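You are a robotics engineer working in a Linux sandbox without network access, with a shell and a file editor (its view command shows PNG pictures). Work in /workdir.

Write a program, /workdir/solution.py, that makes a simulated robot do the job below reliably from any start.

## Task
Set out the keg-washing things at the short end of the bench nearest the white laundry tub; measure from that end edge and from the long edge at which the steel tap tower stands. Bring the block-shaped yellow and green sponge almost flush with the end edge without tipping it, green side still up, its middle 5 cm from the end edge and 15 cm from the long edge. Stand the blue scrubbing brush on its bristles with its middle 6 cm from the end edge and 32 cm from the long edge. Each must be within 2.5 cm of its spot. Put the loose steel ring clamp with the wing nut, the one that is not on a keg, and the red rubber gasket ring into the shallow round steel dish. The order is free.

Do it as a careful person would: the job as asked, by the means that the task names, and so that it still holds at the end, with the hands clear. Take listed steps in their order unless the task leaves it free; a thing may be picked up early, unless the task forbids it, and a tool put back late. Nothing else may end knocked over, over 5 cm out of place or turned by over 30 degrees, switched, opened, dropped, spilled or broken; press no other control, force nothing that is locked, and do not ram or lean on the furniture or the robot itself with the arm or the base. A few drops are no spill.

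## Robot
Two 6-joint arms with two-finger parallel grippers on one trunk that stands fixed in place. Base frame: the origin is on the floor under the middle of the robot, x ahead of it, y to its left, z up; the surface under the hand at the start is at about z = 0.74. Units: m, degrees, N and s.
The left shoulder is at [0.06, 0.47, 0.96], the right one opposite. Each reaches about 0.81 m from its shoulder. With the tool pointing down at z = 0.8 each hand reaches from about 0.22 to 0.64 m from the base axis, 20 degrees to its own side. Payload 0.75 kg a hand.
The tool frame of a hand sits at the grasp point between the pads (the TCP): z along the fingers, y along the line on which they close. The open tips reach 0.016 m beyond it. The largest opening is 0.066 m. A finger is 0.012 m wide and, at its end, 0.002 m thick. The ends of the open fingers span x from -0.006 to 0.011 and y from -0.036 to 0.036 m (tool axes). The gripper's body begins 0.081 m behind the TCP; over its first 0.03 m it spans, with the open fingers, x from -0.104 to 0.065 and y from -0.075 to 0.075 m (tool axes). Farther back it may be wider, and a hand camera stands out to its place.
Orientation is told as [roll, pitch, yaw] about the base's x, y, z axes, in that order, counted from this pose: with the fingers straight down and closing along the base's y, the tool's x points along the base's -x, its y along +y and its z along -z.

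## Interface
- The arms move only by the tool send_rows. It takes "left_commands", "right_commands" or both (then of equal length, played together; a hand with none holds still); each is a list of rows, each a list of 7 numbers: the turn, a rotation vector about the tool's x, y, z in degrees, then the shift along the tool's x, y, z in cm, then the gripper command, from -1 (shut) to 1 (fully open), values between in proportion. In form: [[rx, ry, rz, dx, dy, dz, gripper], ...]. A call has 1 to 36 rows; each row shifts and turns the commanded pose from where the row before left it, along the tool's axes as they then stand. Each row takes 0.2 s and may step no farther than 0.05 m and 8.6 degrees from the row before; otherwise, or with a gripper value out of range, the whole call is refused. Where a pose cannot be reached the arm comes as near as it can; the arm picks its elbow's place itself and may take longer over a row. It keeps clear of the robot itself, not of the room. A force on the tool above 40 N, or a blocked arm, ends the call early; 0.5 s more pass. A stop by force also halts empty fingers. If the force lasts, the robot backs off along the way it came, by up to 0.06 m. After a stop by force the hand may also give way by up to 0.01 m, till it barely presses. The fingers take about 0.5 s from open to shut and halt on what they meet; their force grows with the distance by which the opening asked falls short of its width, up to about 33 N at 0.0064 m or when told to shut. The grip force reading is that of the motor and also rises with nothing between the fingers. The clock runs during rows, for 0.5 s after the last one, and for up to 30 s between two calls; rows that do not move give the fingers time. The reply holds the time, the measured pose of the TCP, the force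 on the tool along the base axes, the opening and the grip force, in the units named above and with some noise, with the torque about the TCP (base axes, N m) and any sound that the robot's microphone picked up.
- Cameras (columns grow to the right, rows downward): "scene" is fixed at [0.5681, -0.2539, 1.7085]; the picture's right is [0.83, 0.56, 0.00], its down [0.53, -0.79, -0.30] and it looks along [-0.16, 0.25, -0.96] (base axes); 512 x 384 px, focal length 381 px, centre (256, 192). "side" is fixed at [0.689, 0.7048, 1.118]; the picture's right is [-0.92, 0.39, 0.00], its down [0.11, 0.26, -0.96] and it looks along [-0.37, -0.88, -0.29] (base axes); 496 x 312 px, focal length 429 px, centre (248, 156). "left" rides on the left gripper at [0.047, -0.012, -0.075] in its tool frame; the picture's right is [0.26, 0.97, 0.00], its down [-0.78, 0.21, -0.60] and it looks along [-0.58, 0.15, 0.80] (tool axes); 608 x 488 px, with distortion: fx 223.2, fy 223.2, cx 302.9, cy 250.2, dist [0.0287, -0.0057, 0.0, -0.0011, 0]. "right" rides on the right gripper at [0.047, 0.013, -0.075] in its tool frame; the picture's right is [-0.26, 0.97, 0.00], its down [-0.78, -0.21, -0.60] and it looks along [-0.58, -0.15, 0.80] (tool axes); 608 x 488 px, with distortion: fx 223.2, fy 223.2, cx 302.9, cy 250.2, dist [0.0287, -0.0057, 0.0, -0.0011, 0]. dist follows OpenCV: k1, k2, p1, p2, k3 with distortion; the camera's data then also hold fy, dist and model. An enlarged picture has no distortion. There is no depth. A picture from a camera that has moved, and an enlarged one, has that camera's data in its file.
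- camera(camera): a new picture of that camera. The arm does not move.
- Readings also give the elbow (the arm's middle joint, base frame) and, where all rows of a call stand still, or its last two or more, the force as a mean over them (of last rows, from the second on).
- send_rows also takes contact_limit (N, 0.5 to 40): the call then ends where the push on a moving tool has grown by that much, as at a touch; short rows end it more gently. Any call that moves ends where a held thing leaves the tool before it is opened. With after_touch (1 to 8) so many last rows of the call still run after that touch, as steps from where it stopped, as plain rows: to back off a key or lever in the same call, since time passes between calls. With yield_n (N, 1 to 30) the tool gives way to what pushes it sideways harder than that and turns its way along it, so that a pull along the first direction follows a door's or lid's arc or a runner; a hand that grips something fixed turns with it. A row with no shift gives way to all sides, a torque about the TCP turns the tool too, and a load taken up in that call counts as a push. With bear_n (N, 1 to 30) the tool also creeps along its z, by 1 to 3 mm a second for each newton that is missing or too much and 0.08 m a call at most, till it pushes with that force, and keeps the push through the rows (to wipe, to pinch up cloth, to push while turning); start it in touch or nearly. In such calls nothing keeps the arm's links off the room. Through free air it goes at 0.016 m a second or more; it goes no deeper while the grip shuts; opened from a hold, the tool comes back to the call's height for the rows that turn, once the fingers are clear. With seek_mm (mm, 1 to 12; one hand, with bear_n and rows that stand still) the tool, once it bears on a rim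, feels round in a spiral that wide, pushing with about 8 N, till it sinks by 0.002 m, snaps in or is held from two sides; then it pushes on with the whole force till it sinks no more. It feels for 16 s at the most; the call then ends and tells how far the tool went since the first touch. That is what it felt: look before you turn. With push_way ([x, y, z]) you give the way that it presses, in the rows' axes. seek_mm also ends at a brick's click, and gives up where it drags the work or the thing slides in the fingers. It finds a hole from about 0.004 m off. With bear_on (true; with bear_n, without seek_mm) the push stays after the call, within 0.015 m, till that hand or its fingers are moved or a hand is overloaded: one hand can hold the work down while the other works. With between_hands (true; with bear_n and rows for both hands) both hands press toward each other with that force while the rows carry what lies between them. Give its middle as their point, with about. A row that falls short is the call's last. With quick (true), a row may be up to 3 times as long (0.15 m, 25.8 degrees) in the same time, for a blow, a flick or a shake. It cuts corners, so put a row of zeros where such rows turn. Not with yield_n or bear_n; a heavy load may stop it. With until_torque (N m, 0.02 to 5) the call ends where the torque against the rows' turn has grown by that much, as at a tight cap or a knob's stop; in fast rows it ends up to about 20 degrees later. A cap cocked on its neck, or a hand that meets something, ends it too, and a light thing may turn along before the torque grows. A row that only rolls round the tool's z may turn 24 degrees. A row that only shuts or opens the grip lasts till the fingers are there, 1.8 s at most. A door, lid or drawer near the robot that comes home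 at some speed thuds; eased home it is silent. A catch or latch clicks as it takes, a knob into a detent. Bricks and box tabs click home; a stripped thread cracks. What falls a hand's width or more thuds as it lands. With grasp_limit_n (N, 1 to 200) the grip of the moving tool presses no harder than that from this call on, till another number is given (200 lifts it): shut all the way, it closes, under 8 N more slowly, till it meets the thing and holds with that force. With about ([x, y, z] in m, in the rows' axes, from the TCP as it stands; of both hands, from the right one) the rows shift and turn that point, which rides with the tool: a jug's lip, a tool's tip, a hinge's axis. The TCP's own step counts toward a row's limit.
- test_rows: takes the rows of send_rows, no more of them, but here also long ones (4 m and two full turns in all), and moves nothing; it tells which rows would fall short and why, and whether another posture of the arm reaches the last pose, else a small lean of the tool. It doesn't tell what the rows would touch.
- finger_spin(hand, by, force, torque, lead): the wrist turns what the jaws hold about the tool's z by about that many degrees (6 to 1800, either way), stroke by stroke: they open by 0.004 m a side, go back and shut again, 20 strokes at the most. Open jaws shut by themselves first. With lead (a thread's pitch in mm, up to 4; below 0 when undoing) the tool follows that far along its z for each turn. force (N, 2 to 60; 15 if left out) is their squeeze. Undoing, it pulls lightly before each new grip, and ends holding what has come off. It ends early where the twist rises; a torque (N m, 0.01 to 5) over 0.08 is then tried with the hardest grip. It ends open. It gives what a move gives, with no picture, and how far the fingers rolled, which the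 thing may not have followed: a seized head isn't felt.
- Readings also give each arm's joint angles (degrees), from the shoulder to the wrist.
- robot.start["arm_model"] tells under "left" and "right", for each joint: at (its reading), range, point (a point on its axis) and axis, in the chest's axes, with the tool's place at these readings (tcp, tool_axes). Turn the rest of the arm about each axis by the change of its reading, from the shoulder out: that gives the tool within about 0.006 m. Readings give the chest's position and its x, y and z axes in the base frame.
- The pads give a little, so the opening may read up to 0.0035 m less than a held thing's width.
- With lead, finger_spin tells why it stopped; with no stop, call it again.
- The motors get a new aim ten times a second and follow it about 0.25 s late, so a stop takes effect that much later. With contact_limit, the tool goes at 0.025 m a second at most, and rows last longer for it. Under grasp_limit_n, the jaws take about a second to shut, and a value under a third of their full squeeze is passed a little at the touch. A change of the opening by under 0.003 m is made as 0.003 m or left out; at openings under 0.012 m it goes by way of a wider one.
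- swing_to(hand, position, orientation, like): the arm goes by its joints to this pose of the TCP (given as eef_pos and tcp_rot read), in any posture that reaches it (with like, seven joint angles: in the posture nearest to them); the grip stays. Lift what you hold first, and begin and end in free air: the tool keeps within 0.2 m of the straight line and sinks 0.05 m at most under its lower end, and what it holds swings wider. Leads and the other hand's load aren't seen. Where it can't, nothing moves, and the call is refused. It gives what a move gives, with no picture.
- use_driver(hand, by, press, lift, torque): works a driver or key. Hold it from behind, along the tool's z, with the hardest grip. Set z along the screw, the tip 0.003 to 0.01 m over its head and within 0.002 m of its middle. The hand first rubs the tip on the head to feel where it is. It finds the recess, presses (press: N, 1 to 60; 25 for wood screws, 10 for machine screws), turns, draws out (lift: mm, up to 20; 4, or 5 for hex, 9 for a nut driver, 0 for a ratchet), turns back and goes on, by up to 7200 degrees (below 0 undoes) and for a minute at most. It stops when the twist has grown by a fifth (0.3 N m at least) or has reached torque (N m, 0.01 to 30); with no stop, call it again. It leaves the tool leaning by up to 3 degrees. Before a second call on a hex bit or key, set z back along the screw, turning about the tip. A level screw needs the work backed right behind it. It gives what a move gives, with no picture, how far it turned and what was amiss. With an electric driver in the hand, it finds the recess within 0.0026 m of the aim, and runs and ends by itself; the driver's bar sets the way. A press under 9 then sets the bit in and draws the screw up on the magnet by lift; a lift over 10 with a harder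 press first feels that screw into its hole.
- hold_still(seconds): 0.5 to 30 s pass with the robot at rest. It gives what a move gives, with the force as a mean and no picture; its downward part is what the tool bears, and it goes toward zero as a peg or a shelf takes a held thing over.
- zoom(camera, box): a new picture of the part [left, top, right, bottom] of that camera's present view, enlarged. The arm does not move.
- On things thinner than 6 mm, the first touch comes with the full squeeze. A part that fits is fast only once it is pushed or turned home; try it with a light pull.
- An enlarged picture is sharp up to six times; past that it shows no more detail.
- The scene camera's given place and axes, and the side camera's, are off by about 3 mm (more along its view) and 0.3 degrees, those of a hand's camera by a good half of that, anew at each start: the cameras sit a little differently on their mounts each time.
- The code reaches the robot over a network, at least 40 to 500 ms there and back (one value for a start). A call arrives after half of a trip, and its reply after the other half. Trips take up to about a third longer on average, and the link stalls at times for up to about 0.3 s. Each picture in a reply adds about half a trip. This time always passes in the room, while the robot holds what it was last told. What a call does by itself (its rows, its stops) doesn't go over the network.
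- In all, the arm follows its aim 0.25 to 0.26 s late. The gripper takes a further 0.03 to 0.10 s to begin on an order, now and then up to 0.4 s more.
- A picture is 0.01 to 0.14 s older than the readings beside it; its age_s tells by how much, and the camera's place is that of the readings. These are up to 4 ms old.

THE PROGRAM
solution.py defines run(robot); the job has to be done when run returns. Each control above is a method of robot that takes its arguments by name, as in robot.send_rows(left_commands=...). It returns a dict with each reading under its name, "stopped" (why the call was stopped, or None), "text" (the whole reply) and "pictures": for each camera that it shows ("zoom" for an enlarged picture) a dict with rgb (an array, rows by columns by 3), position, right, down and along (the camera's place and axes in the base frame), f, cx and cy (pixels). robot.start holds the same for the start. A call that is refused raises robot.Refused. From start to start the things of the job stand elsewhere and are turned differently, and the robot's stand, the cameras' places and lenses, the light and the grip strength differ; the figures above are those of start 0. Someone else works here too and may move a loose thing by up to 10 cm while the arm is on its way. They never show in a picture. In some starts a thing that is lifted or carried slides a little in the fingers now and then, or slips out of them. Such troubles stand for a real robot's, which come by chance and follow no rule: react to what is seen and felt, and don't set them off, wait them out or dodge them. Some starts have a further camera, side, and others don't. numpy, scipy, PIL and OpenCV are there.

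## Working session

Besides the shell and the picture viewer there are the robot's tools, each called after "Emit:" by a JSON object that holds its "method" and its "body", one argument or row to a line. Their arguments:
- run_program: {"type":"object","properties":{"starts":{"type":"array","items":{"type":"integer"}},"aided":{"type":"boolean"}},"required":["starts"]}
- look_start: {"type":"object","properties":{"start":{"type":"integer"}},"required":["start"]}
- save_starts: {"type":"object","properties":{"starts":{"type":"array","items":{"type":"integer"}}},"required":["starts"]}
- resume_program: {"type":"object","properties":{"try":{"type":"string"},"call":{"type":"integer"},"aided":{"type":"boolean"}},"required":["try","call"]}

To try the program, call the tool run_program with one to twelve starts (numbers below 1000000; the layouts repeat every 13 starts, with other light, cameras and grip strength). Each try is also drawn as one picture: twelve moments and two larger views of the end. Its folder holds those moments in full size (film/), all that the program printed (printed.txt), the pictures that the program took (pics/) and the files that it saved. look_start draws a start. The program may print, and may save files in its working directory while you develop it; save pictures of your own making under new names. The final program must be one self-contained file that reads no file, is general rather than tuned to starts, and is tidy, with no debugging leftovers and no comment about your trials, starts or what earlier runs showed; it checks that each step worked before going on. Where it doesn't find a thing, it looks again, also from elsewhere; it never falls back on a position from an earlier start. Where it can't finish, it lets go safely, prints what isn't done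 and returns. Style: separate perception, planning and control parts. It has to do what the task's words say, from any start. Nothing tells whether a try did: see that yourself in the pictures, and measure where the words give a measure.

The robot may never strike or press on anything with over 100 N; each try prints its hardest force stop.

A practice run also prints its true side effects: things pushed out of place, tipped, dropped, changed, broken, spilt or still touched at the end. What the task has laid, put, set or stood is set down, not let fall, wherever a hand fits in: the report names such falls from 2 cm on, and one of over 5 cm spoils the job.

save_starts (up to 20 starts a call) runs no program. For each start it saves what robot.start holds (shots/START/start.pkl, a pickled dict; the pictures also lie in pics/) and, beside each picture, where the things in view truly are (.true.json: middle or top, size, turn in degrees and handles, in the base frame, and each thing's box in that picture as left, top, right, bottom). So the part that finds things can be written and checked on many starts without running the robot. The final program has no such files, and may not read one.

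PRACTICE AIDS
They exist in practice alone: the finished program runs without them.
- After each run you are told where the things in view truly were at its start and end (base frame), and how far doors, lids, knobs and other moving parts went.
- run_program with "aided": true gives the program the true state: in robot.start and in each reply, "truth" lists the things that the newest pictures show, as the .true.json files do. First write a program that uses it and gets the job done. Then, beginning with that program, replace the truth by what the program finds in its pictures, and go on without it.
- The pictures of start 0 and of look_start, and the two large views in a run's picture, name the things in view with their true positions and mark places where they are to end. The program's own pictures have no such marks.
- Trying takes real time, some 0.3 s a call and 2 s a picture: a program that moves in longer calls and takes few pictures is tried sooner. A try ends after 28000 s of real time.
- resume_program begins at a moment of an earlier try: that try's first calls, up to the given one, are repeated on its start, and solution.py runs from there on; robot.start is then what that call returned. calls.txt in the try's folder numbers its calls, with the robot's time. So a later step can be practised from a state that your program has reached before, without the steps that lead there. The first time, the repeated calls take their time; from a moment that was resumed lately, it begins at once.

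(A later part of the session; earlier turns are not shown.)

```bash
cd /workdir; cat src/1_perception.py
```

```text
# --------------------------------------------------------------------------------------------------
# Perception
# --------------------------------------------------------------------------------------------------

LEAST_MATCH = 0.55
SURE_MATCH = 0.75
LEAST_KEG_MATCH = 0.38
KEG_RADIUS = 0.112
KEG_HEIGHT = 0.3


class Shape:
    """A solid as a stack of level slices. A part is (corners, rounding, z_low, z_high).

    Below the height mirrors_below its sides may mirror the wood, and so may show either colour.
    """

    CELL = 0.0005
    HALF = 0.2

    def __init__(self, parts, hole=0.0, mirrors_below=0.0):
        low, high = min(p[2] for p in parts), max(p[3] for p in parts)
        self.levels = np.linspace(low, high, int(np.ceil((high - low) / 0.004)) + 1)
        self.sure = self.levels >= mirrors_below
        self.reach = max(np.linalg.norm(p[0], axis=1).max() + p[1] for p in parts)
        axis = np.arange(-self.HALF, self.HALF, self.CELL, dtype=np.float32)
        points = np.stack(np.meshgrid(axis, axis, indexing="ij"), -1)
        fields = [self._polygon(points, np.array(p[0], np.float32)) - p[1] for p in parts]
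        bore = hole - np.linalg.norm(points, axis=-1) if hole else -1.0
        self.slices = [np.maximum(bore, np.min([f for f, p in zip(fields, parts)
                                                if p[2] - 1e-6 <= z <= p[3] + 1e-6], axis=0))
                       for z in self.levels]
        self.plan = np.min(self.slices, axis=0)

    @staticmethod
    def _polygon(points, corners):
        """Signed distance to a point, a line or a convex, anticlockwise polygon."""
        nearest, inside = np.inf, len(corners) > 2
        for a, b in zip(corners, np.roll(corners, -1, axis=0)):
            edge, offset = b - a, points - a
            share = np.clip(offset @ edge / max(edge @ edge, 1e-12), 0, 1)
            nearest = np.minimum(nearest, np.linalg.norm(offset - share[..., None] * edge, axis=-1))
            inside = inside & (edge[0] * offset[..., 1] > edge[1] * offset[..., 0])
        return np.where(inside, -nearest, nearest)

    def _read(self, image, local):
        index = np.moveaxis((local + self.HALF) / self.CELL, -1, 0)
        return map_coordinates(image, index, order=1, mode="nearest")

    def plan_distance(self, points, xy, yaw):
        """Distance of points from the outline as seen from straight above."""
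        return self._read(self.plan, (points - xy) @ turn2(yaw))

    def ray_distance(self, origin, rays, xy, yaw):
        """By how much each ray misses the solid (below 0: hits it), measured level."""
        slope = rays[..., :2] / np.minimum(rays[..., 2:], -0.02) @ turn2(yaw)
        foot = (origin[:2] - xy) @ turn2(yaw)
        each = np.array([self._read(image, foot + slope * (BENCH_Z + z - origin[2]))
                         for z, image in zip(self.levels, self.slices)])
        return np.maximum(each.min(axis=0), 0) + np.minimum(each[self.sure].min(axis=0), 0)


@dataclass
class Kind:
    shape: Shape
    colour: str
    level: float      # the height at which its outline is sharpest
    period: float     # the turn after which it looks the same (0 for round things)


def known_kinds():
    centre = [(0.0, 0.0)]
    sponge = [([(-0.04, -0.0245), (0.04, -0.0245), (0.04, 0.0245), (-0.04, 0.0245)], 0.008, 0.025, 0.032)]
    brush = [([(-0.073, 0), (-0.055, -0.016), (-0.036, -0.0232), (0.0735, -0.015), (0.0735, 0.015),
               (-0.036, 0.0232), (-0.055, 0.016)], 0.008, 0.027, 0.038),
             ([(-0.054, -0.004), (-0.054, 0.004)], 0.009, 0.038, 0.052),
             ([(-0.049, -0.004), (-0.049, 0.004)], 0.009, 0.052, 0.066),
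             ([(0.064, -0.004), (0.064, 0.004)], 0.009, 0.038, 0.068),
             ([(-0.042, 0), (0.058, 0)], 0.010, 0.066, 0.082),
             ([(-0.042, 0), (0.059, 0)], 0.013, 0.070, 0.078),
             ([(-0.035, 0), (0.050, 0)], 0.004, 0.080, 0.084)]
    clamp = [(centre, 0.0385, 0.0, 0.016),
             ([(-0.047, 0), (-0.036, -0.005)], 0.007, 0.0, 0.016),
             ([(0.034, -0.0125), (0.052, -0.0125)], 0.0045, 0.0, 0.016),
             ([(0.034, 0.0125), (0.052, 0.0125)], 0.0045, 0.0, 0.016),
             ([(0.046, -0.01), (0.046, 0.03)], 0.004, 0.004, 0.012),
             ([(0.046, 0.025), (0.053, 0.045), (0.039, 0.045)], 0.004, 0.004, 0.012)]
    dish = [(centre, 0.076, 0.037, 0.04), (centre, 0.072, 0.018, 0.037), (centre, 0.069, 0.0, 0.018)]
    return {"sponge": Kind(Shape(sponge), "green", 0.031, 180.0),
            "brush": Kind(Shape(brush), "blue", 0.04, 360.0),
            "clamp": Kind(Shape(clamp, hole=0.027, mirrors_below=0.011), "steel", 0.012, 360.0),
            "gasket": Kind(Shape([(centre, 0.0315, 0.001, 0.004)], hole=0.021), "red", 0.003, 0.0),
            "dish": Kind(Shape(dish, mirrors_below=0.038), "filled", 0.04, 0.0)}


@dataclass
class Thing:
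    xy: np.ndarray
    yaw: float = 0.0
    match: float = 1.0    # the share of its outline that the picture bears out
    doubt: float = 0.0    # how far off the place may be, beyond the fixed camera's own error


@dataclass
class Corner:
    """The bench corner; yaw is the way across the bench, along the end edge."""
    xy: np.ndarray
    yaw: float

    def place(self, from_long, from_end):
        return self.xy + turn2(self.yaw) @ (from_long, -from_end)

    def measure(self, xy):
        return (xy - self.xy) @ turn2(self.yaw) * (1, -1)


class Grid:
    """A level raster: rows run along the base's x, columns along its y."""

    def __init__(self, low, high, cell):
        self.cell = cell
        axes = [np.arange(a, b, cell) for a, b in zip(low, high)]
        self.xy = np.stack(np.meshgrid(*axes, indexing="ij"), -1)

    @classmethod
    def around(cls, xy, half, cell):
        half = cell * round(half / cell)
        return cls(np.subtract(xy, half), np.add(xy, half + cell / 2), cell)

    def at(self, z):
        return np.dstack([self.xy, np.full(self.xy.shape[:2], BENCH_Z + z)])


class View:
    """One picture: its camera model, and its pixels sorted by colour against that of the wood."""

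    def __init__(self, picture, wood=None):
        self.rgb = np.asarray(picture["rgb"])
        self.origin = np.array(picture["position"], float)
        self.axes = np.array([picture["right"], picture["down"], picture["along"]], float)
        fy = picture.get("fy") or picture["f"]
        self.lens = np.array([[picture["f"], 0, picture["cx"] - 0.5], [0, fy, picture["cy"] - 0.5], [0, 0, 1]])
        dist = picture.get("dist")
        self.dist = np.zeros(5) if dist is None else np.array(dist, float)
        self.seen = np.ones(self.rgb.shape[:2], np.uint8)
        logs = np.log(cv2.GaussianBlur(self.rgb.astype(np.float32), (0, 0), 0.7) + 4)
        self.light = logs[..., 1]
        self.warmth = logs[..., 0] - logs[..., 2]
        self.redness = logs[..., 0] - logs[..., 1]
        self.wood = wood or self._wood_colour()

    def _wood_colour(self):
        likely = (self.warmth > 0.12) & (self.warmth < 0.7) & (np.abs(self.redness - 0.1) < 0.16)
        if likely.sum() < 200:
            return 4.9, 0.3, 0.08
        uv = np.argwhere(likely)[::23, ::-1]
        rays = self.rays(uv)
        reach = (BENCH_Z - self.origin[2]) / np.minimum(rays[:, 2], -0.01)
        xy = self.origin[:2] + rays[:, :2] * reach[:, None]
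        near = (np.abs(xy - (0.55, -0.05)) < 0.25).all(axis=1)
        u, v = (uv[near] if near.sum() > 50 else uv).T
        return tuple(float(np.median(c[v, u])) for c in (self.light, self.warmth, self.redness))

    def shift(self, pivot, turn, offset):
        """Correct the camera's pose by a turn about a pivot and an offset."""
        self.origin = pivot + turn @ (self.origin - pivot) + offset
        self.axes = self.axes @ turn.T

    def hide_fingers(self, tcp, tool, opening):
        outline = [(0.007, 0.005, 0.019), (0.037, 0.03, -0.042), (0.037, 0.035, -0.06)]
        for side in (-1, 1):
            corners = np.array([(sx * half, side * (opening / 2 + y), z) for half, thick, z in outline
                                for sx in (-1, 1) for y in (-0.002, thick)])
            share = np.linspace(0, 1, 9)[:, None, None, None]
            cloud = (share * corners[:, None] + (1 - share) * corners).reshape(-1, 3)
            uv = self.pixels(tcp + cloud @ tool.T)
            uv = uv[uv[:, 0] > -1e4]
            cv2.fillConvexPoly(self.seen, cv2.convexHull(uv.astype(np.int32)), 0)

    def hide_ball(self, centre, radius):
        rim = np.array([heading(a) for a in range(0, 360, 45)]) @ self.axes[:2]
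        uv = self.pixels(centre + radius * rim)
        if (uv > -1e4).all():
            cv2.fillConvexPoly(self.seen, cv2.convexHull(uv.astype(np.int32)), 0)

    def pixels(self, points):
        x, y, z = np.moveaxis((points - self.origin) @ self.axes.T, -1, 0)
        x, y = x / np.maximum(z, 1e-6), y / np.maximum(z, 1e-6)
        r2 = np.minimum(x * x + y * y, 4.0)
        k1, k2, p1, p2, k3 = self.dist
        gain = 1 + r2 * (k1 + r2 * (k2 + r2 * k3))
        u = x * gain + 2 * p1 * x * y + p2 * (r2 + 2 * x * x)
        v = y * gain + 2 * p2 * x * y + p1 * (r2 + 2 * y * y)
        uv = np.stack([u, v], -1) * self.lens.diagonal()[:2] + self.lens[:2, 2]
        return np.where((x * x + y * y < 25)[..., None], uv, -1e5)

    def rays(self, uv):
        flat = cv2.undistortPoints(np.array(uv, np.float64).reshape(-1, 1, 2), self.lens, self.dist)[:, 0]
        rays = np.column_stack([flat, np.ones(len(flat))]) @ self.axes
        return rays / np.linalg.norm(rays, axis=1, keepdims=True)

    def sample(self, image, points):
        uv = self.pixels(points).astype(np.float32)
        return cv2.remap(image.astype(np.float32), uv[..., 0], uv[..., 1], cv2.INTER_LINEAR)

    def mask(self, colour):
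        light, warmth, redness = (c - w for c, w in zip((self.light, self.warmth, self.redness), self.wood))
        lit = self.light > 2.9
        green = (redness < -0.2) & (warmth - redness > -0.06) & lit
        blue = (warmth < -0.52) & (warmth - redness < -0.36) & lit
        red = (redness > 0.25) & (warmth - redness < 0.25) & lit
        grey = warmth < -np.clip(0.75 * self.wood[1], 0.1, 0.15)
        masks = {"green": green, "blue": blue, "red": red, "steel": grey & ~green & ~blue,
                 "filled": (grey | red) & ~green & ~blue,
                 "wood": ~grey & (np.abs(redness) < 0.15) & (warmth < 0.35) & (light > -0.4)}
        return masks[colour] & (self.seen > 0)

    def evidence(self, colour, points):
        """+1 where a point has the colour, -1 where it has another and 0 where it is not seen."""
        return self.sample(2.0 * self.mask(colour) - self.seen, points)

    def outline(self, colour):
        """Pixels on the colour's border, except where fingers or the picture's edge make it."""
        mask = cv2.medianBlur(self.mask(colour).astype(np.uint8), 3)
        free = cv2.erode(self.seen, np.ones((7, 7), np.uint8), borderValue=0) > 0
        across = np.argwhere((mask[:, 1:] != mask[:, :-1]) & free[:, 1:]) + (0, 0.5)
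        down = np.argwhere((mask[1:] != mask[:-1]) & free[1:]) + (0.5, 0)
        return np.vstack([across, down])[:, ::-1]


def correlate(image, distance, band):
    """Score a shape, given by its distance field, at every cell: colour inside, none just outside."""
    inside, outside = distance < 0, (distance > 0) & (distance < band)
    kernel = inside / max(inside.sum(), 1) - outside / max(outside.sum(), 1)
    return cv2.filter2D(image, -1, kernel.astype(np.float32) / 2, borderType=cv2.BORDER_CONSTANT)


def peak(grid, scores):
    index = np.unravel_index(np.argmax(scores), scores.shape)
    return float(scores[index]), grid.xy[index].copy()


def agreement(view, kind, xy, yaw):
    """How well the picture's colours bear out the thing at this place, from -1 to 1."""
    points = Grid.around(xy, kind.shape.reach + 0.08, 0.002).at(kind.level)
    distance = kind.shape.ray_distance(view.origin, points - view.origin, xy, yaw)
    evidence = view.evidence(kind.colour, points)
    shares = []
    for part in (distance < -0.001, (distance > 0.002) & (distance < 0.01)):
        shares.append(evidence[part].sum() / max(np.abs(evidence[part]).sum(), 0.3 * part.sum(), 1))
    return float(shares[0] - shares[1]) / 2


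def border_rays(view, kind, xy, yaw, band):
    uv = view.outline(kind.colour)
    if not len(uv):
        return np.zeros((0, 3))
    rays = view.rays(uv)
    rays = rays[np.abs(kind.shape.ray_distance(view.origin, rays, xy, yaw)) < band]
    return rays[::len(rays) // 400 + 1]


def robust_fit(misses, guess, centre, spread, scale, rounds=8):
    """Gauss-Newton on misses(parameters) with Cauchy weights and a normal prior (centre, spread)."""
    guess = np.array(guess, float)
    for _ in range(rounds):
        miss = misses(guess)
        slopes = np.column_stack([(misses(guess + d) - misses(guess - d)) / 0.04
                                  for d in np.diag(0.02 * spread)])
        weights = 40 / len(miss) / (scale ** 2 + miss ** 2)
        normal = slopes.T @ (slopes * weights[:, None]) + np.eye(len(guess))
        step = np.linalg.solve(normal, slopes.T @ (weights * miss) + (guess - centre) / spread)
        guess -= step * spread
        if np.abs(step).max() < 0.003:
            break
    return guess


def fit_thing(view, kind, xy, yaw):
    """Slide and turn the shape until its outline lies on the colour's border."""
    guess = centre = np.array([*xy, yaw])
    for band, scale in ((0.015, 0.003), (0.005, 0.0012)):
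        rays = border_rays(view, kind, guess[:2], guess[2], band)
        if len(rays) >= 20:
            guess = robust_fit(lambda g: kind.shape.ray_distance(view.origin, rays, g[:2], g[2]),
                               guess, centre, np.array([0.015, 0.015, 15.0]), scale)
    xy, yaw = guess[:2], float(wrap(guess[2], kind.period)) if kind.period else 0.0
    return Thing(xy, yaw, agreement(view, kind, xy, yaw))


def find_thing(view, kind, grid, allowed=True, tries=2):
    """The best place for the shape anywhere on the grid."""
    evidence = view.evidence(kind.colour, grid.at(kind.level))
    patch = Grid.around((0, 0), kind.shape.reach + 0.012, grid.cell).xy
    found = []
    for yaw in np.arange(0, kind.period or 1, 15.0):
        scores = correlate(evidence, kind.shape.plan_distance(patch, 0.0, yaw), 0.01)
        found.append((*peak(grid, np.where(allowed, scores, -1)), yaw))
    found.sort(key=lambda f: -f[0])
    picks = []
    for _, xy, yaw in found:
        if len(picks) < tries and all(abs(wrap(yaw - y)) > 40 or np.linalg.norm(xy - p) > 0.02 for p, y in picks):
            picks.append((xy, yaw))
    return max((fit_thing(view, kind, xy, yaw) for xy, yaw in picks), key=lambda t: t.match)


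def spot_near(view, kind, thing, radius):
    """Where a thing shows in a hand's picture, within a radius of where it is expected."""
    cell = 0.002
    patch = Grid.around(thing.xy, kind.shape.reach + 0.07, cell).at(kind.level)
    grid = Grid.around(thing.xy, kind.shape.reach + 0.07 + radius, cell)
    distance = kind.shape.ray_distance(view.origin, patch - view.origin, thing.xy, thing.yaw)
    scores = correlate(view.evidence(kind.colour, grid.at(kind.level)), distance, 0.012)
    return peak(grid, np.where(np.linalg.norm(grid.xy - thing.xy, axis=-1) <= radius, scores, -1))


def settle_camera(view, pivot, sights, roughness):
    """Correct a hand camera's pose so that things lie where they are known to be.

    Each sight is (kind, thing, the place where it shows, good to that roughness). The view is
    corrected in place; the turn about the pivot and the offset are returned.
    """
    spread = np.array([2.5] * 3 + [0.007] * 3)
    origin, axes = view.origin, view.axes

    def misses(change, borders):
        turn = from_rotvec(change[:3])
        eye = pivot + turn @ (origin - pivot) + change[3:]
        return np.concatenate([
            kind.shape.ray_distance(eye, rays @ turn.T, thing.xy, thing.yaw)
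            * min(1.0, 0.15 / np.linalg.norm(above(thing.xy, kind.level) - origin))
            for (kind, thing, _), rays in zip(sights, borders)])

    def centre_misses(change):
        turn = from_rotvec(change[:3])
        eye = pivot + turn @ (origin - pivot) + change[3:]
        result = []
        for kind, thing, shown in sights:
            ray, wanted = turn @ (above(shown, kind.level) - origin), above(thing.xy, kind.level) - eye
            result.extend(0.15 * (ray / np.linalg.norm(ray) - wanted / np.linalg.norm(wanted)))
        return np.array(result)

    change = robust_fit(centre_misses, np.zeros(6), 0.0, spread, roughness)
    for band, scale in ((0.012, 0.004), (0.008, 0.002), (0.005, 0.0012)):
        turn = from_rotvec(change[:3])
        view.shift(pivot, turn, change[3:])
        borders = [border_rays(view, kind, thing.xy, thing.yaw, band) @ turn for kind, thing, _ in sights]
        view.origin, view.axes = origin, axes
        if sum(map(len, borders)) >= 20:
            change = robust_fit(lambda c: misses(c, borders), change, 0.0, spread, scale)
    view.shift(pivot, from_rotvec(change[:3]), change[3:])
    return from_rotvec(change[:3]), change[3:]


def camera_error(view, pivot, kind, thing, radius):
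    """The error of a hand camera that best explains its picture of a thing, as (match, turn, offset).

    An outline can catch on the wrong edges, so the fit starts from two guesses.
    """
    _, shown = spot_near(view, kind, thing, radius)
    fits = []
    for roughness in (0.02, 0.003):
        settled = copy(view)
        turn, offset = settle_camera(settled, pivot, [(kind, thing, shown)], roughness)
        fits.append((agreement(settled, kind, thing.xy, thing.yaw), turn, offset))
    return max(fits, key=lambda fit: fit[0])


def find_corner(view):
    """The two straight edges at which the lit wood ends toward the robot and toward the tub."""
    grid = Grid((0.1, -0.5), (0.95, 0.7), 0.002)
    points = grid.at(0)
    wood = cv2.morphologyEx((view.evidence("wood", points) > 0).astype(np.uint8), cv2.MORPH_OPEN,
                            np.ones((7, 7), np.uint8))
    patches, labels = cv2.connectedComponents(wood)
    middle = (np.abs(grid.xy - (0.5, -0.05)) < 0.2).all(axis=-1)
    if patches < 2:
        return None
    top = labels == 1 + np.argmax(np.bincount(labels[middle], minlength=patches)[1:])
    top = cv2.dilate(top.astype(np.uint8), np.ones((21, 21), np.uint8)) > 0
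    light, seen = view.sample(view.light, points), view.sample(view.seen, points) > 0.99
    steps = []
    for axis, inward in ((0, 1), (1, -1)):
        step = np.roll(light, -inward, axis) - np.roll(light, inward, axis)
        valid = top & np.roll(seen, 2, axis) & np.roll(seen, -2, axis) & (step > 0.08)
        valid &= np.roll(light, -4 * inward, axis) > view.wood[0] - 0.55
        steps.append((grid.xy[valid], np.minimum(step[valid], 0.35)))
    best = None
    bins = np.arange(-1, 1.2, 0.001)
    for yaw in np.arange(-20, 20.01, 0.25):
        lines = []
        for axis, (xy, weight) in enumerate(steps):
            votes = np.histogram(xy @ turn2(yaw)[:, axis], bins, weights=weight)[0]
            votes = np.convolve(votes, [1, 2, 3, 4, 3, 2, 1], "same") / 8
            lines.append((votes.max(), bins[votes.argmax()] + 0.0005))
        strength, offsets = np.transpose(lines)
        if best is None or strength.sum() > best[0].sum():
            best = strength, Corner(turn2(yaw) @ offsets, float(yaw))
    strength, corner = best
    return corner if strength.min() > 10 and wood_ends_at(view, corner) else None


def wood_ends_at(view, corner):
    """Whether there is little wood to be seen just beyond both edges."""
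    strip = np.array(list(product(np.linspace(0.02, 0.3, 40), np.linspace(-0.05, -0.015, 6))))
    for measures in (strip, strip[:, ::-1]):
        evidence = view.evidence("wood", np.array([[above(corner.place(*m), 0) for m in measures]]))
        if evidence.sum() > 0:
            return False
    return True


def find_keg(view):
    """The keg's axis, from the steel hoop at its foot and, where it shows, the one at its top."""
    grid = Grid((0.1, -0.9), (0.95, 0.2), 0.003)
    patch = Grid.around((0, 0), KEG_RADIUS + 0.03, grid.cell).xy
    radius = np.linalg.norm(patch, axis=-1) - KEG_RADIUS
    hoop, beyond = (radius > -0.008) & (radius < 0), (radius > 0.004) & (radius < 0.016)
    kernel = (hoop / hoop.sum() - beyond / beyond.sum()).astype(np.float32) / 2
    scores = sum(cv2.filter2D(view.evidence("steel", grid.at(z)), -1, kernel, borderType=cv2.BORDER_CONSTANT)
                 for z in (0.01, KEG_HEIGHT - 0.01) if BENCH_Z + z < view.origin[2] - 0.2)
    match, xy = peak(grid, np.where(grid.xy[..., 0] > PLATFORM_FRONT + KEG_RADIUS + 0.04, scores, -1))
    return Thing(xy, match=match)


def look_into(view, dish):
    """The brightness at points all over the dish's floor, unknown where it is red."""
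    grid = Grid.around(dish.xy, 0.054, 0.002)
    points = grid.at(0.015)
    red = cv2.dilate(view.mask("red").astype(np.uint8), np.ones((3, 3), np.uint8))
    look = np.where(view.sample(red, points) < 0.5, view.sample(view.light, points), np.nan)
    return look[np.linalg.norm(grid.xy - dish.xy, axis=-1) < 0.0535]


def share_changed(before, after):
    change = (after - before)[np.isfinite(after - before)]
    return float(np.mean(np.abs(change) > 0.25)) if len(change) else 0.0


class Bench:
    """What is known of the bench: its corner, the keg, and where the things of the job are."""

    AREA = Grid((PLATFORM_FRONT + 0.02, -0.55), (0.85, 0.5), 0.002)

    def __init__(self):
        self.kinds = known_kinds()
        self.corner = None
        self.things = {}
        self.last_seen = {}
        self.in_dish = set()
        self.dish_now = {}             # the look of the dish's floor, by viewpoint
        self.dish_without_clamp = {}

    def forget_loose_things(self):
        self.things = {name: thing for name, thing in self.things.items() if name == "keg"}
        self.dish_now = {}

    def missing(self):
        unseen = [name for name in ("keg", *self.kinds) if name not in self.things and name not in self.in_dish]
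        return unseen + ["corner"] * (self.corner is None)

    def anchor(self, view, pivot):
        """Correct a hand camera by the known things that it shows, and tell how far to doubt it."""
        sights = []
        for name, kind in self.kinds.items():
            if name in self.things and name not in self.in_dish:
                shown = find_thing(view, kind, Grid.around(self.things[name].xy, kind.shape.reach + 0.09, 0.002))
                if shown.match >= LEAST_MATCH:
                    sights.append((kind, self.things[name], shown.xy))
        if sights:
            settle_camera(view, pivot, sights, roughness=0.003)
        return (0.02, 0.008, 0.004)[min(len(sights), 2)]

    def take_in(self, viewpoint, view, doubt):
        """Look in a picture for whatever is not known yet."""
        if self.corner is None and view.axes[2] @ UP < -0.5:
            self.corner = find_corner(view)
        if "keg" not in self.things:
            self._note("keg", find_keg(view), LEAST_KEG_MATCH, doubt)
        free = self._away_from("keg", KEG_RADIUS + 0.025)
        if self.corner:
            free &= (self.corner.measure(self.AREA.xy) > 0).all(axis=-1)
        if "dish" not in self.things and self._search("dish", view, free, doubt):
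            self.dish_now[viewpoint] = look_into(view, self.things["dish"])
        for name in ("gasket", "clamp", "brush", "sponge"):
            if name not in self.things:
                self._search(name, view, free & self._away_from("dish", 0.095) if name == "clamp" else free, doubt)
        self._check_dish()

    def _away_from(self, name, radius):
        if name not in self.things:
            return np.ones(self.AREA.xy.shape[:2], bool)
        return np.linalg.norm(self.AREA.xy - self.things[name].xy, axis=-1) > radius

    def _search(self, name, view, allowed, doubt):
        """What shows far from where the thing last was may be a look-alike, and has to match all the better."""
        thing = find_thing(view, self.kinds[name], self.AREA, allowed)
        far = np.linalg.norm(thing.xy - self.last_seen.get(name, thing.xy)) > 0.13
        return self._note(name, thing, SURE_MATCH if far else LEAST_MATCH, doubt)

    def _note(self, name, thing, least_match, doubt):
        if thing.match >= least_match:
            self.things[name], self.last_seen[name] = replace(thing, doubt=doubt), thing.xy
        return name in self.things

    def _check_dish(self):
        """The gasket shows in the dish by its red, and the clamp by what it has changed there.

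        Steel on steel has no outline. A gasket that was seen in the dish stays there when it is covered.
        """
        if "gasket" in self.things and "dish" in self.things:
            inside = np.linalg.norm(self.things["gasket"].xy - self.things["dish"].xy) < 0.055
            (self.in_dish.add if inside else self.in_dish.discard)("gasket")
        elif any(np.isnan(now).mean() > 0.04 for now in self.dish_now.values()):
            self.in_dish.add("gasket")
        if "clamp" in self.things:
            self.in_dish.discard("clamp")
            self.dish_without_clamp.update(self.dish_now)
        elif any(share_changed(self.dish_without_clamp.get(viewpoint, now), now) > 0.15
                 for viewpoint, now in self.dish_now.items()):
            self.in_dish.add("clamp")
```

```bash
cd /workdir; cat src/2_planning.py
```

```text
# --------------------------------------------------------------------------------------------------
# Planning. A pose is [x, y, z, yaw, lean, roll]: the fingers close across the yaw direction, their
# tips lean forward along it, and roll turns the hand about it.
# --------------------------------------------------------------------------------------------------

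PARK = {"left": np.array([0.24, 0.47, 1.05, 0, 0, 0]), "right": np.array([0.15, -0.17, 1.05, 0, 0, 0])}
LOOKOUTS = [("right", (0.22, -0.14, 1.1, -15, 12, 0)), ("left", (0.27, 0.24, 1.02, 0, 5, 0)),
            ("left", (0.4, 0.1, 1.02, -20, 20, 0)), ("right", (0.42, -0.06, 1.02, 0, 15, 0))]
THING_HEIGHT = {"sponge": 0.032, "brush": 0.084, "clamp": 0.019, "gasket": 0.005, "dish": 0.04}
SPONGE_HALF = np.array([0.048, 0.0325])
HANDLE_Z = 0.073
DISH_FLOOR = 0.004
FINGER_TAPER = 22.0
# Balls that cover the links: the share of the way from the elbow, and the radius.
FOREARM = np.array([(0, 0.052), (0.1, 0.051), (0.2, 0.046), (0.32, 0.041), (0.45, 0.034), (0.6, 0.03), (0.74, 0.038),
                    (0.87, 0.036), (1, 0.036)])
UPPER_ARM = np.array([(0.12, 0.05), (0.25, 0.05), (0.4, 0.05), (0.55, 0.05)])


@dataclass
class Block:
    """An upright, rounded box that the robot keeps clear of."""
    xy: np.ndarray
    top: float
    half: tuple = (0.0, 0.0)
    rounding: float = 0.0
    yaw: float = 0.0
    margin: float = 0.003
    comfort: float = 0.012   # the gap from which on it no longer matters
    weight: float = 1.0

    def level_distance(self, xy):
        excess = np.abs((xy - self.xy) @ turn2(self.yaw)) - self.half
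        return np.linalg.norm(np.maximum(excess, 0), axis=-1) + np.minimum(excess.max(axis=-1), 0) - self.rounding

    def distance(self, points):
        level, over = self.level_distance(points[..., :2]), points[..., 2] - BENCH_Z - self.top
        outside = np.hypot(np.maximum(level, 0), np.maximum(over, 0))
        return outside + np.minimum(np.maximum(level, over), 0) - self.margin


@dataclass
class DishWall:
    xy: np.ndarray
    comfort: float = 0.014
    weight: float = 1.0

    def distance(self, points):
        radius, z = np.linalg.norm(points[..., :2] - self.xy, axis=-1), points[..., 2] - BENCH_Z
        z_wall = np.clip(z, 0, 0.038)
        return np.hypot(np.minimum(radius - 0.065 - 0.24 * z_wall, 0), z - z_wall) + 0.006


def blocks_of(name, thing):
    def at(u, v=0.0):
        return thing.xy + turn2(thing.yaw) @ (u, v)

    margin = 0.003 + thing.doubt
    if name == "keg":
        return [Block(thing.xy, top, rounding=radius, margin=margin + 0.014, comfort=0.03, weight=2.0)
                for top, radius in ((KEG_HEIGHT, KEG_RADIUS), (KEG_HEIGHT + 0.17, 0.055))]
    parts = {"sponge": [(at(0), 0.032, SPONGE_HALF - 0.008, 0.008)],
             "brush": [(at(0.01), 0.04, (0.055, 0.008), 0.02), (at(-0.06), 0.04, (0, 0), 0.021),
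                       (at(0.007), 0.084, (0.055, 0), 0.013)],
             "clamp": [(at(0), 0.017, (0, 0), 0.0385), (at(0.046, 0.016), 0.019, (0.006, 0.028), 0.005),
                       (at(-0.046), 0.017, (0, 0), 0.009)],
             "gasket": [(at(0), 0.005, (0, 0), 0.0315)],
             "dish": [(at(0), 0.04, (0, 0), 0.076)]}[name]
    return [Block(*part, yaw=thing.yaw, margin=margin) for part in parts]


def obstacles(things, without=()):
    platform = Block(np.zeros(2), 0.093, half=(PLATFORM_FRONT, 0.61), margin=0.004)
    return [platform] + [b for name, t in things.items() if name not in without for b in blocks_of(name, t)]


def balls_of(name, thing):
    """Balls (x, y, z, radius) that stand for a thing while it is carried."""
    def ring(radius):
        return [(*(radius * heading(a)), 0.006, 0.006) for a in range(0, 360, 30)]

    local = {"gasket": ring(0.026),
             "clamp": ring(0.033) + [(-0.047, 0, 0.008, 0.008), (0.05, -0.012, 0.008, 0.008),
                                     (0.05, 0.015, 0.008, 0.008), (0.046, 0.04, 0.009, 0.009)],
             "brush": [(u, v, 0.012, 0.012) for u in np.linspace(-0.045, 0.07, 6) for v in (-0.017, 0.017)]
             + [(-0.07, 0, 0.012, 0.012)]}[name]
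    return np.array([(*above(thing.xy + turn2(thing.yaw) @ (u, v), z), r) for u, v, z, r in local])


def tool_axes(poses):
    poses = np.asarray(poses, float)
    angles = np.stack([poses[..., 3], poses[..., 5], -poses[..., 4]], -1)
    turns = Rotation.from_euler("ZXY", angles.reshape(-1, 3), degrees=True).as_matrix()
    return turns.reshape(poses.shape[:-1] + (3, 3)) @ TOOL_DOWN


def facing(side, yaw):
    """The same yaw, counted so that the wrist need not pass its end stop."""
    middle = -45.0 if side == "left" else 45.0
    return middle + wrap(yaw - middle)


def pose_at_tips(xy, z, yaw, lean, roll=0.0):
    """The pose that has the lowest point of the shut fingertips at xy and this height."""
    axes = tool_axes([0, 0, 0, yaw, lean, roll])
    return np.array([*(above(xy, z + 0.003 * abs(axes[2, 0])) - TIP_BEYOND_TCP * axes[:, 2]), yaw, lean, roll])


def shifted(pose, offset):
    return np.concatenate([pose[:3] + offset, pose[3:]])


def raised(pose, by):
    return shifted(pose, by * UP)


def backed_off(pose, by):
    return shifted(pose, -by * tool_axes(pose)[:, 2])


def hand_balls(opening):
    balls = [(0.052, 0, -0.08, 0.02), (-0.055, 0, -0.12, 0.024), (-0.088, 0, -0.118, 0.032),
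             (0, 0, -0.125, 0.04), (0, 0, -0.165, 0.04)]
    balls += [(x, y, -0.086, 0.022) for x in (-0.01, 0.01) for y in (-0.056, -0.028, 0, 0.028, 0.056)]
    for z in (0.012, 0.004, -0.005, -0.015, -0.027, -0.04, -0.056):
        share = min((TIP_BEYOND_TCP - z) / 0.062, 1)
        half_width, thickness = 0.006 + 0.027 * share, 0.002 + 0.024 * share
        radius = thickness / 2 + 0.002
        balls += [(sx * (half_width - 0.75 * radius), sy * (opening / 2 + 0.6 * thickness), z, radius)
                  for sx in (-1, 1) for sy in (-1, 1)]
    return np.array(balls)


def in_hand(balls, pose):
    return np.column_stack([(balls[:, :3] - pose[:3]) @ tool_axes(pose), balls[:, 3]])


def densify(poses, step=0.02, turn=6.0):
    dense = [poses[0]]
    for a, b in zip(poses, poses[1:]):
        parts = np.ceil(max(np.linalg.norm((b - a)[:3]) / step, np.linalg.norm((b - a)[3:]) / turn, 1))
        dense.extend(np.linspace(a, b, int(parts) + 1)[1:])
    return np.array(dense)


def soft_limit(value, easy, hard):
    """0 up to the easy value, rising to 4 at the hard one, and endless beyond it."""
    share = np.maximum((value - easy) / (hard - easy), 0)
    return np.where(share > 1, np.inf, 4 * share ** 2)


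class Arm:
    """The reach and the bulk of one arm, from the robot's own model."""

    def __init__(self, side, start):
        model = start["arm_model"][side]
        points = np.array(start["chest position"]) + np.array(model["point"])
        self.side = side
        self.shoulder, elbow, wrist = points[1], points[3], points[5]
        self.upper, self.fore = np.linalg.norm(elbow - self.shoulder), np.linalg.norm(wrist - elbow)
        self.hand = np.linalg.norm(np.subtract(model["tcp"], model["point"][5]))
        rise = np.degrees(np.arcsin((elbow - self.shoulder)[2] / self.upper))
        if (elbow - self.shoulder)[:2] @ (wrist - self.shoulder)[:2] < 0:
            rise = 180 - rise
        self.lowest_rise = rise + model["at"][1] - model["range"][1][1]

    def posture(self, position, axes):
        """For poses of the TCP: wrist, elbow, the level way outward, and the first three joints' angles.

        These are the shoulder's turn, the upper arm's rise and the angle inside the elbow.
        """
        def angle_in_triangle(a, b, opposite):
            return np.arccos(np.clip((a ** 2 + b ** 2 - opposite ** 2) / (2 * a * b), -1, 1))

        wrist = position - self.hand * axes[..., 2]
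        span = wrist - self.shoulder
        length, level = np.linalg.norm(span, axis=-1), np.linalg.norm(span[..., :2], axis=-1)
        outward = span * (1, 1, 0) / level[..., None]
        rise = np.arctan2(span[..., 2], level) + angle_in_triangle(self.upper, length, self.fore)
        elbow = self.shoulder + self.upper * (np.cos(rise)[..., None] * outward + np.sin(rise)[..., None] * UP)
        angles = [np.arctan2(span[..., 1], span[..., 0]), rise, angle_in_triangle(self.upper, self.fore, length)]
        return wrist, elbow, outward, np.degrees(np.stack(angles, -1))

    def angles(self, position, axes):
        return self.posture(position, axes)[3]

    def turned(self, position, axes, by):
        """Where the TCP gets to when the first three joints turn by these angles."""
        _, elbow, outward, _ = self.posture(position, axes)
        across = np.cross(outward, UP)
        for pivot, axis, angle in ((elbow, across, by[2]), (self.shoulder, across, by[1]), (self.shoulder, UP, by[0])):
            turn = from_rotvec(angle * axis)
            position, axes = pivot + turn @ (position - pivot), turn @ axes
        return position, axes

    def strain(self, poses, opening, around, held=None):
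        """How awkward each pose is for the joints and how near to obstacles; endless if it can't be."""
        poses = np.atleast_2d(poses)
        axes = tool_axes(poses)
        wrist, elbow, outward, angles = self.posture(poses[:, :3], axes)
        length = np.linalg.norm(wrist - self.shoulder, axis=1)
        forearm = (wrist - elbow) / np.linalg.norm(wrist - elbow, axis=1, keepdims=True)
        hinge = np.cross(forearm, axes[..., 2])
        hinge /= np.linalg.norm(hinge, axis=1, keepdims=True) + 1e-9

        def angle(a, b):
            return np.degrees(np.arccos(np.clip((a * b).sum(axis=1), -1, 1)))

        full = self.upper + self.fore
        bend = angle(forearm, axes[..., 2])
        cost = (3 * soft_limit(length, full - 0.075, full - 0.015) + soft_limit(bend, 110, 123)
                + soft_limit(bend, 30, 12) + soft_limit(angle(hinge, np.cross(UP, outward)), 50, 120)
                + soft_limit(angle(hinge, axes[..., 1]), 135, 165)
                + soft_limit(angles[:, 1] - self.lowest_rise, 6, 1.5))

        able = np.isfinite(cost)
        balls = hand_balls(opening) if held is None else np.vstack([hand_balls(opening), held])
        elbow, wrist = elbow[able, None], wrist[able, None]
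        centres = np.concatenate([poses[able, None, :3] + balls[:, :3] @ axes[able].transpose(0, 2, 1),
                                  elbow + FOREARM[:, :1] * (wrist - elbow),
                                  elbow + UPPER_ARM[:, :1] * (self.shoulder - elbow)], axis=1)
        radii = np.concatenate([balls[:, 3], FOREARM[:, 1], UPPER_ARM[:, 1]])
        for thing in around:
            gap = (thing.distance(centres) - radii).min(axis=1)
            cost[able] += thing.weight * soft_limit(gap, thing.comfort, 0.0)
        return cost

    def way_strain(self, poses, opening, around, held=None):
        return float(self.strain(densify(poses), opening, around, held).max())

    def free_way(self, start, end, opening, around):
        """Waypoints after start, up to end, for an empty hand well above the bench."""
        sign = 1 if self.side == "left" else -1
        middle = (start + end) / 2
        over = np.concatenate([end[:2], [max(start[2], end[2])], end[3:]])
        lifted = np.concatenate([start[:2], [max(start[2], end[2])], start[3:]])
        vias = [[], [raised(middle, 0.05)], [over], [lifted]]
        for x, y, z in ((0.3, 0.12 * sign, 1.0), (0.28, 0.02 * sign, 1.0), (0.4, 0.1 * sign, 1.05)):
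            vias += [[np.concatenate([(x, y, z), pose[3:]])] for pose in (middle, start, end)]
        costs = [self.way_strain([start, *via, end], opening, around) + 0.05 * k for k, via in enumerate(vias)]
        best = int(np.argmin(costs))
        return vias[best] + [end] if np.isfinite(costs[best]) else None


@dataclass
class Move:
    """One handling of one thing: come in, take hold or touch, go along the route, and leave."""
    name: str
    arm: Arm
    opening: float
    way_in: list           # from the parking pose to the first look
    hover: np.ndarray      # the last look, just clear of the thing
    begin: np.ndarray
    route: list            # from just after begin to just before end
    end: np.ndarray
    leave: list            # from just after end till clear of the thing
    way_out: list          # from there back to the parking pose
    to_dish: list = None   # for a ring: to a look at the dish, where way_in then starts
    cost: float = 0.0


def look_pose(hover):
    return raised(backed_off(hover, 0.04), 0.03)


def complete_move(name, arm, opening, hover, begin, route, end, leave, around):
    """Add the ways in and out, if there are any."""
    way_in = arm.free_way(PARK[arm.side], look_pose(hover), opening, around)
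    way_out = arm.free_way(look_pose(leave[-1]), PARK[arm.side], opening, around)
    if way_in and way_out:
        return Move(name, arm, opening, way_in, hover, begin, route, end, leave, [look_pose(leave[-1])] + way_out)
    return None


def stand_strain(arm, poses, rise, opening, around, held=None):
    """The strain at working poses, at the hover above each, and at the look from there."""
    poses = np.array(poses)
    hovers = poses + np.array([0, 0, rise, 0, 0, 0])
    looks = np.array([look_pose(h) for h in hovers])
    return np.max([arm.strain(p, opening, around, held) for p in (poses, hovers, looks)], axis=0)


def carry_route(arm, begin, end, end_rise, opening, around, held):
    """The lowest clear way for a carried thing, from above begin to above end."""
    last = raised(end, end_rise)
    across = turn2(90) @ (end - begin)[:2] / (np.linalg.norm((end - begin)[:2]) + 1e-6)
    options = []
    for rise in (0.018, 0.035, 0.055, 0.1):
        first = raised(begin, rise)
        top = np.concatenate([last[:2], [max(first[2], last[2])], last[3:]])
        for share, aside in product((0.5, 0.25, 0.75, 0.0), (0.0, 0.04, -0.04, 0.08, -0.08)):
            via = shifted(first + share * (top - first), (*(aside * across), 0))
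            for z in {first[2], top[2]}:
                route = [first, np.concatenate([via[:2], [z], via[3:]]), top, last]
                options.append((20 * rise + 8 * abs(aside) + 8 * (z - first[2]) + abs(share - 0.5), route))
    best = (np.inf, None)
    for cost, route in sorted(options, key=lambda o: o[0]):
        if cost < best[0]:
            best = min(best, (cost + arm.way_strain(route, opening, around, held), route), key=lambda o: o[0])
    return best[1]


@dataclass
class Ring:
    wall: float       # the radius at which it is gripped
    angles: tuple     # where on its wall the fingers may go
    opening: float
    held_at: float    # the height of the hold
    middle: tuple     # the centre of the smallest circle around it
    slack: float      # how far that may be from the middle of the dish


RINGS = {"gasket": Ring(0.026, tuple(range(0, 360, 15)), 0.036, 0.003, (0, 0), 0.016),
         "clamp": Ring(0.033, (*range(-150, -39, 10), *range(60, 151, 10)), 0.04, 0.012, (0.007, 0.012), 0.005)}
RING_RELEASE = 0.022
RING_LEANS = (0, 10, 20, 26, 32, 38, 44, 50)
OVER_DISH = 0.06


def ring_picks(name, ring, arm, around):
    """Poses with one finger in the ring's hole and one outside, and their costs."""
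    spec, picks = RINGS[name], []
    for angle, side, lean in product(spec.angles, (-90, 90), RING_LEANS):
        yaw = ring.yaw + angle + side
        ahead = spec.held_at * np.tan(np.radians(lean))
        tips = ring.xy + spec.wall * heading(ring.yaw + angle) + ahead * heading(yaw)
        picks.append(pose_at_tips(tips, 0.0, facing(arm.side, yaw), lean))
    picks = np.array(picks)
    costs = stand_strain(arm, picks, 0.035, spec.opening, around)
    return picks, costs + (picks[:, 4] / 36) ** 2 + np.abs(picks[:, 3] - facing(arm.side, 0)) / 400


def ring_place(name, ring, pick, dish, arm, around):
    """The best pose in which to let a ring go in the dish, and its cost.

    The ring may be held aslant, so long as its middle has only a little way left to settle.
    """
    spec = RINGS[name]
    centre, middle = ((above(xy, 0) - pick[:3]) @ tool_axes(pick)
                      for xy in (ring.xy, ring.xy + turn2(ring.yaw) @ spec.middle))
    tips = [(x, y, TIP_BEYOND_TCP, 0) for x in (-0.005, 0.005) for y in (-RING_RELEASE / 2, RING_RELEASE / 2)]
    balls = np.vstack([in_hand(balls_of(name, ring), pick), tips])
    outward = bearing(dish.xy - arm.shoulder[:2])
    poses = np.array([(0, 0, 0, facing(arm.side, outward + aside), lean, roll)
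                      for aside, lean, roll in product(range(-72, 73, 12), RING_LEANS, range(-20, 21, 10))], float)
    axes = tool_axes(poses)
    lowest = (axes[:, 2] @ balls[:, :3].T - balls[:, 3]).min(axis=1)
    poses[:, :2] = dish.xy - axes[:, :2] @ middle
    poses[:, 2] = BENCH_Z + DISH_FLOOR - lowest
    settle = axes[:, 2] @ centre - lowest
    asides = [(0, 0)] + [spec.slack * heading(outward + angle) for angle in range(0, 360, 60)]
    shifts = np.array([(*aside, lift, 0, 0, 0) for aside in asides for lift in (0, 0.005)])
    costs = (soft_limit(settle[:, None] + shifts[:, 2], 0.002, 0.015) + np.abs(poses[:, 3:4] - pick[3]) / 150
             + (poses[:, 5:] / 30) ** 2 + 100 * shifts[:, 2] + 0.3 * shifts[:, :2].any(axis=1)).ravel()
    poses = (poses[:, None] + shifts).reshape(-1, 6)[np.isfinite(costs)]
    costs = costs[np.isfinite(costs)]
    strains = arm.strain(poses, RING_RELEASE, around)
    few = np.argsort(costs + strains)[:12]
    costs = costs[few] + stand_strain(arm, poses[few], OVER_DISH, RING_RELEASE, around)
    return poses[few[np.argmin(costs)]], costs.min()


def plan_ring(name, things, arms, tried=()):
    """Take a ring by its wall and lay it in the dish, rather not with the grip of a move already tried."""
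    ring, dish, opening = things[name], things["dish"], RINGS[name].opening
    at_ring = obstacles(things, (name,)) + (blocks_of(name, ring)[1:] if name == "clamp" else [])
    at_dish = obstacles(things, (*RINGS, "dish")) + [DishWall(dish.xy)]
    options = []
    for arm in arms:
        picks, costs = ring_picks(name, ring, arm, at_ring)
        for move in tried:
            costs += 2.0 * (move.arm is arm) * (np.abs(wrap(picks[:, 3] - move.begin[3])) < 12)
        for lean in RING_LEANS:
            alike = np.flatnonzero((picks[:, 4] == lean) & np.isfinite(costs))
            for k in alike[np.argsort(costs[alike])[:4]]:
                place, cost = ring_place(name, ring, picks[k], dish, arm, at_dish)
                options.append((costs[k] + cost, arm, picks[k], place))
    around = obstacles(things)
    for cost, arm, pick, place in sorted((o for o in options if np.isfinite(o[0])), key=lambda o: o[0]):
        held = in_hand(balls_of(name, ring), pick)
        route = carry_route(arm, pick, place, OVER_DISH, 0.012, obstacles(things, (name,)), held)
        move = route and complete_move(name, arm, opening, raised(pick, 0.035), pick, route, place,
                                       [raised(place, OVER_DISH)], around)
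        from_dish = move and arm.free_way(move.way_out[0], move.way_in[-1], opening, around)
        if from_dish:
            return replace(move, to_dish=move.way_out[-2::-1], way_in=from_dish, cost=cost)
    return None


def plan_brush(things, arms, target):
    """Take the brush by the middle of its handle and stand it on the target."""
    brush, opening = things["brush"], 0.06
    around = obstacles(things, ("brush",))
    swing = wrap(target.yaw - brush.yaw, 180.0)
    options = []
    for arm in arms:
        grips = list(product((0.006, -0.008, 0.02), (0, 180), range(-15, 51, 5), range(-30, 31, 5)))
        picks = np.array([[*above(brush.xy + u * heading(brush.yaw), HANDLE_Z), facing(arm.side, brush.yaw + flip),
                           lean, roll] for u, flip, lean, roll in grips])
        places = np.array([[*above(target.xy + u * heading(brush.yaw + swing), HANDLE_Z), pick[3] + swing,
                            *pick[4:]] for (u, *_), pick in zip(grips, picks)])
        costs = (stand_strain(arm, picks, 0.04, opening, around) + stand_strain(arm, places, 0.04, opening, around)
                 + (picks[:, 4] / 35) ** 2 + (picks[:, 5] / 14) ** 2
                 + np.array([60 * abs(g[0] - 0.006) for g in grips]))
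        options += [(costs[k], arm, picks[k], places[k]) for k in np.argsort(costs)[:12] if np.isfinite(costs[k])]
    for cost, arm, pick, place in sorted(options, key=lambda o: o[0]):
        held = in_hand(balls_of("brush", brush), pick)
        if not np.isfinite(arm.strain(place, opening, around, held)[0]):
            continue
        route = carry_route(arm, pick, place, 0.018, 0.026, around, held)
        move = route and complete_move("brush", arm, opening, raised(pick, 0.04), pick, route, place,
                                       [raised(place, 0.045)], obstacles(things))
        if move:
            return replace(move, cost=cost)
    return None


PUSH_HEIGHT = 0.009
PUSH_GAP = 0.018
LONG_SIDE = dict(depth=SPONGE_HALF[1], opening=0.052, slant=24.0)
SHORT_SIDE = dict(depth=SPONGE_HALF[0], opening=0.028, slant=10.0)
PUSHES = {0: SHORT_SIDE, 90: LONG_SIDE, 180: SHORT_SIDE, 270: LONG_SIDE}   # by their way in the sponge's axes


def pusher_pose(sponge, way, stance, gap=0.0):
    """Both fingertips low behind the sponge, with their sloping front edges this gap from its side."""
    arm, flip, lean, roll = stance
    slope = max(np.tan(np.radians(FINGER_TAPER - lean)), 0)
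    behind = PUSHES[way]["depth"] + 0.006 + slope * (THING_HEIGHT["sponge"] - PUSH_HEIGHT) + gap
    height = PUSH_HEIGHT + PUSHES[way]["opening"] / 4 * abs(np.sin(np.radians(roll)))
    return pose_at_tips(sponge.xy - behind * heading(sponge.yaw + way), height,
                        facing(arm.side, sponge.yaw + way + flip), -lean if flip else lean, roll)


def can_slide(source, target, corner, around):
    """Whether the sponge stays well on the bench and gets no nearer to anything than it may."""
    rim = np.array(list(product(np.linspace(-1, 1, 5), np.linspace(-1, 1, 4)))) * (SPONGE_HALF - 0.002)
    track = np.linspace(source.xy, target.xy, 16)[:, None] + rim @ turn2(source.yaw).T
    gaps = np.min([b.level_distance(track).min(axis=1) - b.margin for b in around], axis=0)
    inside = np.minimum(corner.measure(source.xy), 0.045) - 0.001
    return gaps.min() >= min(gaps[0] - 0.001, 0.008) and (corner.measure(target.xy) >= inside).all()


def plan_push(source, target, way, things, arms, limit):
    """One straight push of the sponge."""
    around, opening = obstacles(things, ("sponge",)), PUSHES[way]["opening"]
    stances = list(product(arms, (180, 0), range(-25, 56, 10), (0, 10, -10)))
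    costs = np.array([((lean - 18) / 25) ** 2 + (roll / 12) ** 2 + 0.5 * (flip == 0)
                      for _, flip, lean, roll in stances])
    middle = Thing((source.xy + target.xy) / 2, (source.yaw + target.yaw) / 2)
    strains = np.zeros(len(stances))
    for sponge, gap in ((source, PUSH_GAP), (target, 0.0), (middle, 0.0)):
        for arm in arms:
            left = [k for k, s in enumerate(stances) if s[0] is arm and costs[k] + strains[k] < limit]
            if left:
                poses = [pusher_pose(sponge, way, stances[k], gap) for k in left]
                strains[left] = np.maximum(strains[left], stand_strain(arm, poses, 0.04, opening, around))
    costs += strains
    for k in [k for k in np.argsort(costs)[:4] if costs[k] < limit]:
        begin, touch, end, back = (pusher_pose(sponge, way, stances[k], gap) for sponge, gap in
                                   ((source, PUSH_GAP), (source, 0.0), (target, 0.0), (target, PUSH_GAP)))
        arm = stances[k][0]
        if np.isfinite(arm.way_strain([begin, touch, end, back, raised(back, 0.04)], opening, around)):
            move = complete_move("sponge", arm, opening, raised(begin, 0.04), begin, [touch], end,
                                 [back, raised(back, 0.04)], around)
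            if move:
                return replace(move, cost=costs[k])
    return None


def plan_sponge(things, arms, corner, limit):
    """Search for a few straight pushes that bring the sponge to its spot, and give the first."""
    goal = corner.place(*SPOTS["sponge"])
    around = obstacles(things, ("sponge",))

    def slant_to(sponge, xy, way):
        return abs(wrap(bearing(xy - sponge.xy) - sponge.yaw - way)) / PUSHES[way]["slant"]

    def effort(sponge, xy, way):
        return 1 + 4 * np.linalg.norm(xy - sponge.xy) + 0.3 * slant_to(sponge, xy, way) ** 2

    def effort_left(sponge):
        distance = np.linalg.norm(goal - sponge.xy)
        direct = [effort(sponge, goal, way) for way in PUSHES if slant_to(sponge, goal, way) <= 1]
        return 0.0 if distance < 0.006 else direct[0] if direct else 2.2 + 5 * distance

    def pushes_from(sponge):
        for way, spec in PUSHES.items():
            ends = [sponge.xy + length * heading(sponge.yaw + way + share * spec["slant"])
                    for length in np.arange(0.015, 0.25, 0.015) for share in (-1, -0.5, 0, 0.5, 1)]
            for xy in ends + [goal] * bool(slant_to(sponge, goal, way) <= 1):
                most = 150 * np.linalg.norm(xy - sponge.xy)
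                yield way, Thing(xy, sponge.yaw + np.clip(wrap(corner.yaw - sponge.yaw, 90.0), -most, most))

    queue, reached, order, budget = [], set(), count(), 250

    def branch(sponge, spent, first):
        for way, target in pushes_from(sponge):
            total = spent + effort(sponge, target.xy, way)
            heappush(queue, (total + effort_left(target), next(order), total, sponge, way, target, first))

    branch(things["sponge"], 0.0, None)
    while queue and budget:
        _, _, spent, source, way, target, first = heappop(queue)
        cell = tuple(np.round((target.xy - goal) / 0.012))
        if cell in reached or not can_slide(source, target, corner, around):
            continue
        budget -= 1
        move = plan_push(source, target, way, things, arms, limit)
        if move and effort_left(target) == 0:
            return first or move
        if move:
            reached.add(cell)
            branch(target, spent, first or move)
    return None
```

```bash
cd /workdir; ls runs/025_start50054 runs/025_start50054/pics; cat runs/025_start50054/printed.txt; ls runs/025_start30032 runs/025_start30032/pics; cat runs/025_start30032/printed.txt
```

```text
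runs/025_start50054:
calls.txt
film
film.png
pics
printed.txt
solution.py

runs/025_start50054/pics:
000_left.json
000_left.png
000_right.json
000_right.png
000_scene.json
000_scene.png
000_side.json
000_side.png
006_scene.json
006_scene.png
009_right.json
009_right.png
011_right.json
011_right.png
016_right.json
016_right.png
041_right.json
041_right.png
063_scene.json
063_scene.png
066_right.json
066_right.png
068_right.json
068_right.png
073_scene.json
073_scene.png
076_right.json
076_right.png
078_right.json
078_right.png
082_scene.json
082_scene.png
085_right.json
085_right.png
087_right.json
087_right.png
091_scene.json
091_scene.png
093_right.json
093_right.png
096_right.json
096_right.png
100_scene.json
100_scene.png
102_right.json
102_right.png
105_right.json
105_right.png
108_right.json
108_right.png
113_scene.json
113_scene.png
115_right.json
115_right.png
118_right.json
118_right.png
121_scene.json
121_scene.png
123_left.json
123_left.png
127_left.json
127_left.png
165_scene.json
165_scene.png
167_left.json
167_left.png
171_left.json
171_left.png
190_scene.json
190_scene.png
192_left.json
192_left.png
196_left.json
196_left.png
215_scene.json
215_scene.png
clamp: the clamp is not where it was
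clamp: the clamp is not where it was
clamp: the clamp is not where it was
clamp: the clamp is not where it was
clamp: the clamp is not where it was
clamp: the clamp is not where it was
not done: clamp
runs/025_start30032:
calls.txt
film
film.png
pics
printed.txt
solution.py

runs/025_start30032/pics:
000_left.json
000_left.png
000_right.json
000_right.png
000_scene.json
000_scene.png
000_side.json
000_side.png
006_scene.json
006_scene.png
009_right.json
009_right.png
011_right.json
011_right.png
015_right.json
015_right.png
044_right.json
044_right.png
051_scene.json
051_scene.png
054_right.json
054_right.png
056_right.json
056_right.png
061_right.json
061_right.png
086_right.json
086_right.png
109_scene.json
109_scene.png
111_left.json
111_left.png
115_left.json
115_left.png
148_scene.json
148_scene.png
150_left.json
150_left.png
155_left.json
155_left.png
174_scene.json
174_scene.png
gasket: the right hand lost what it held
all done
```

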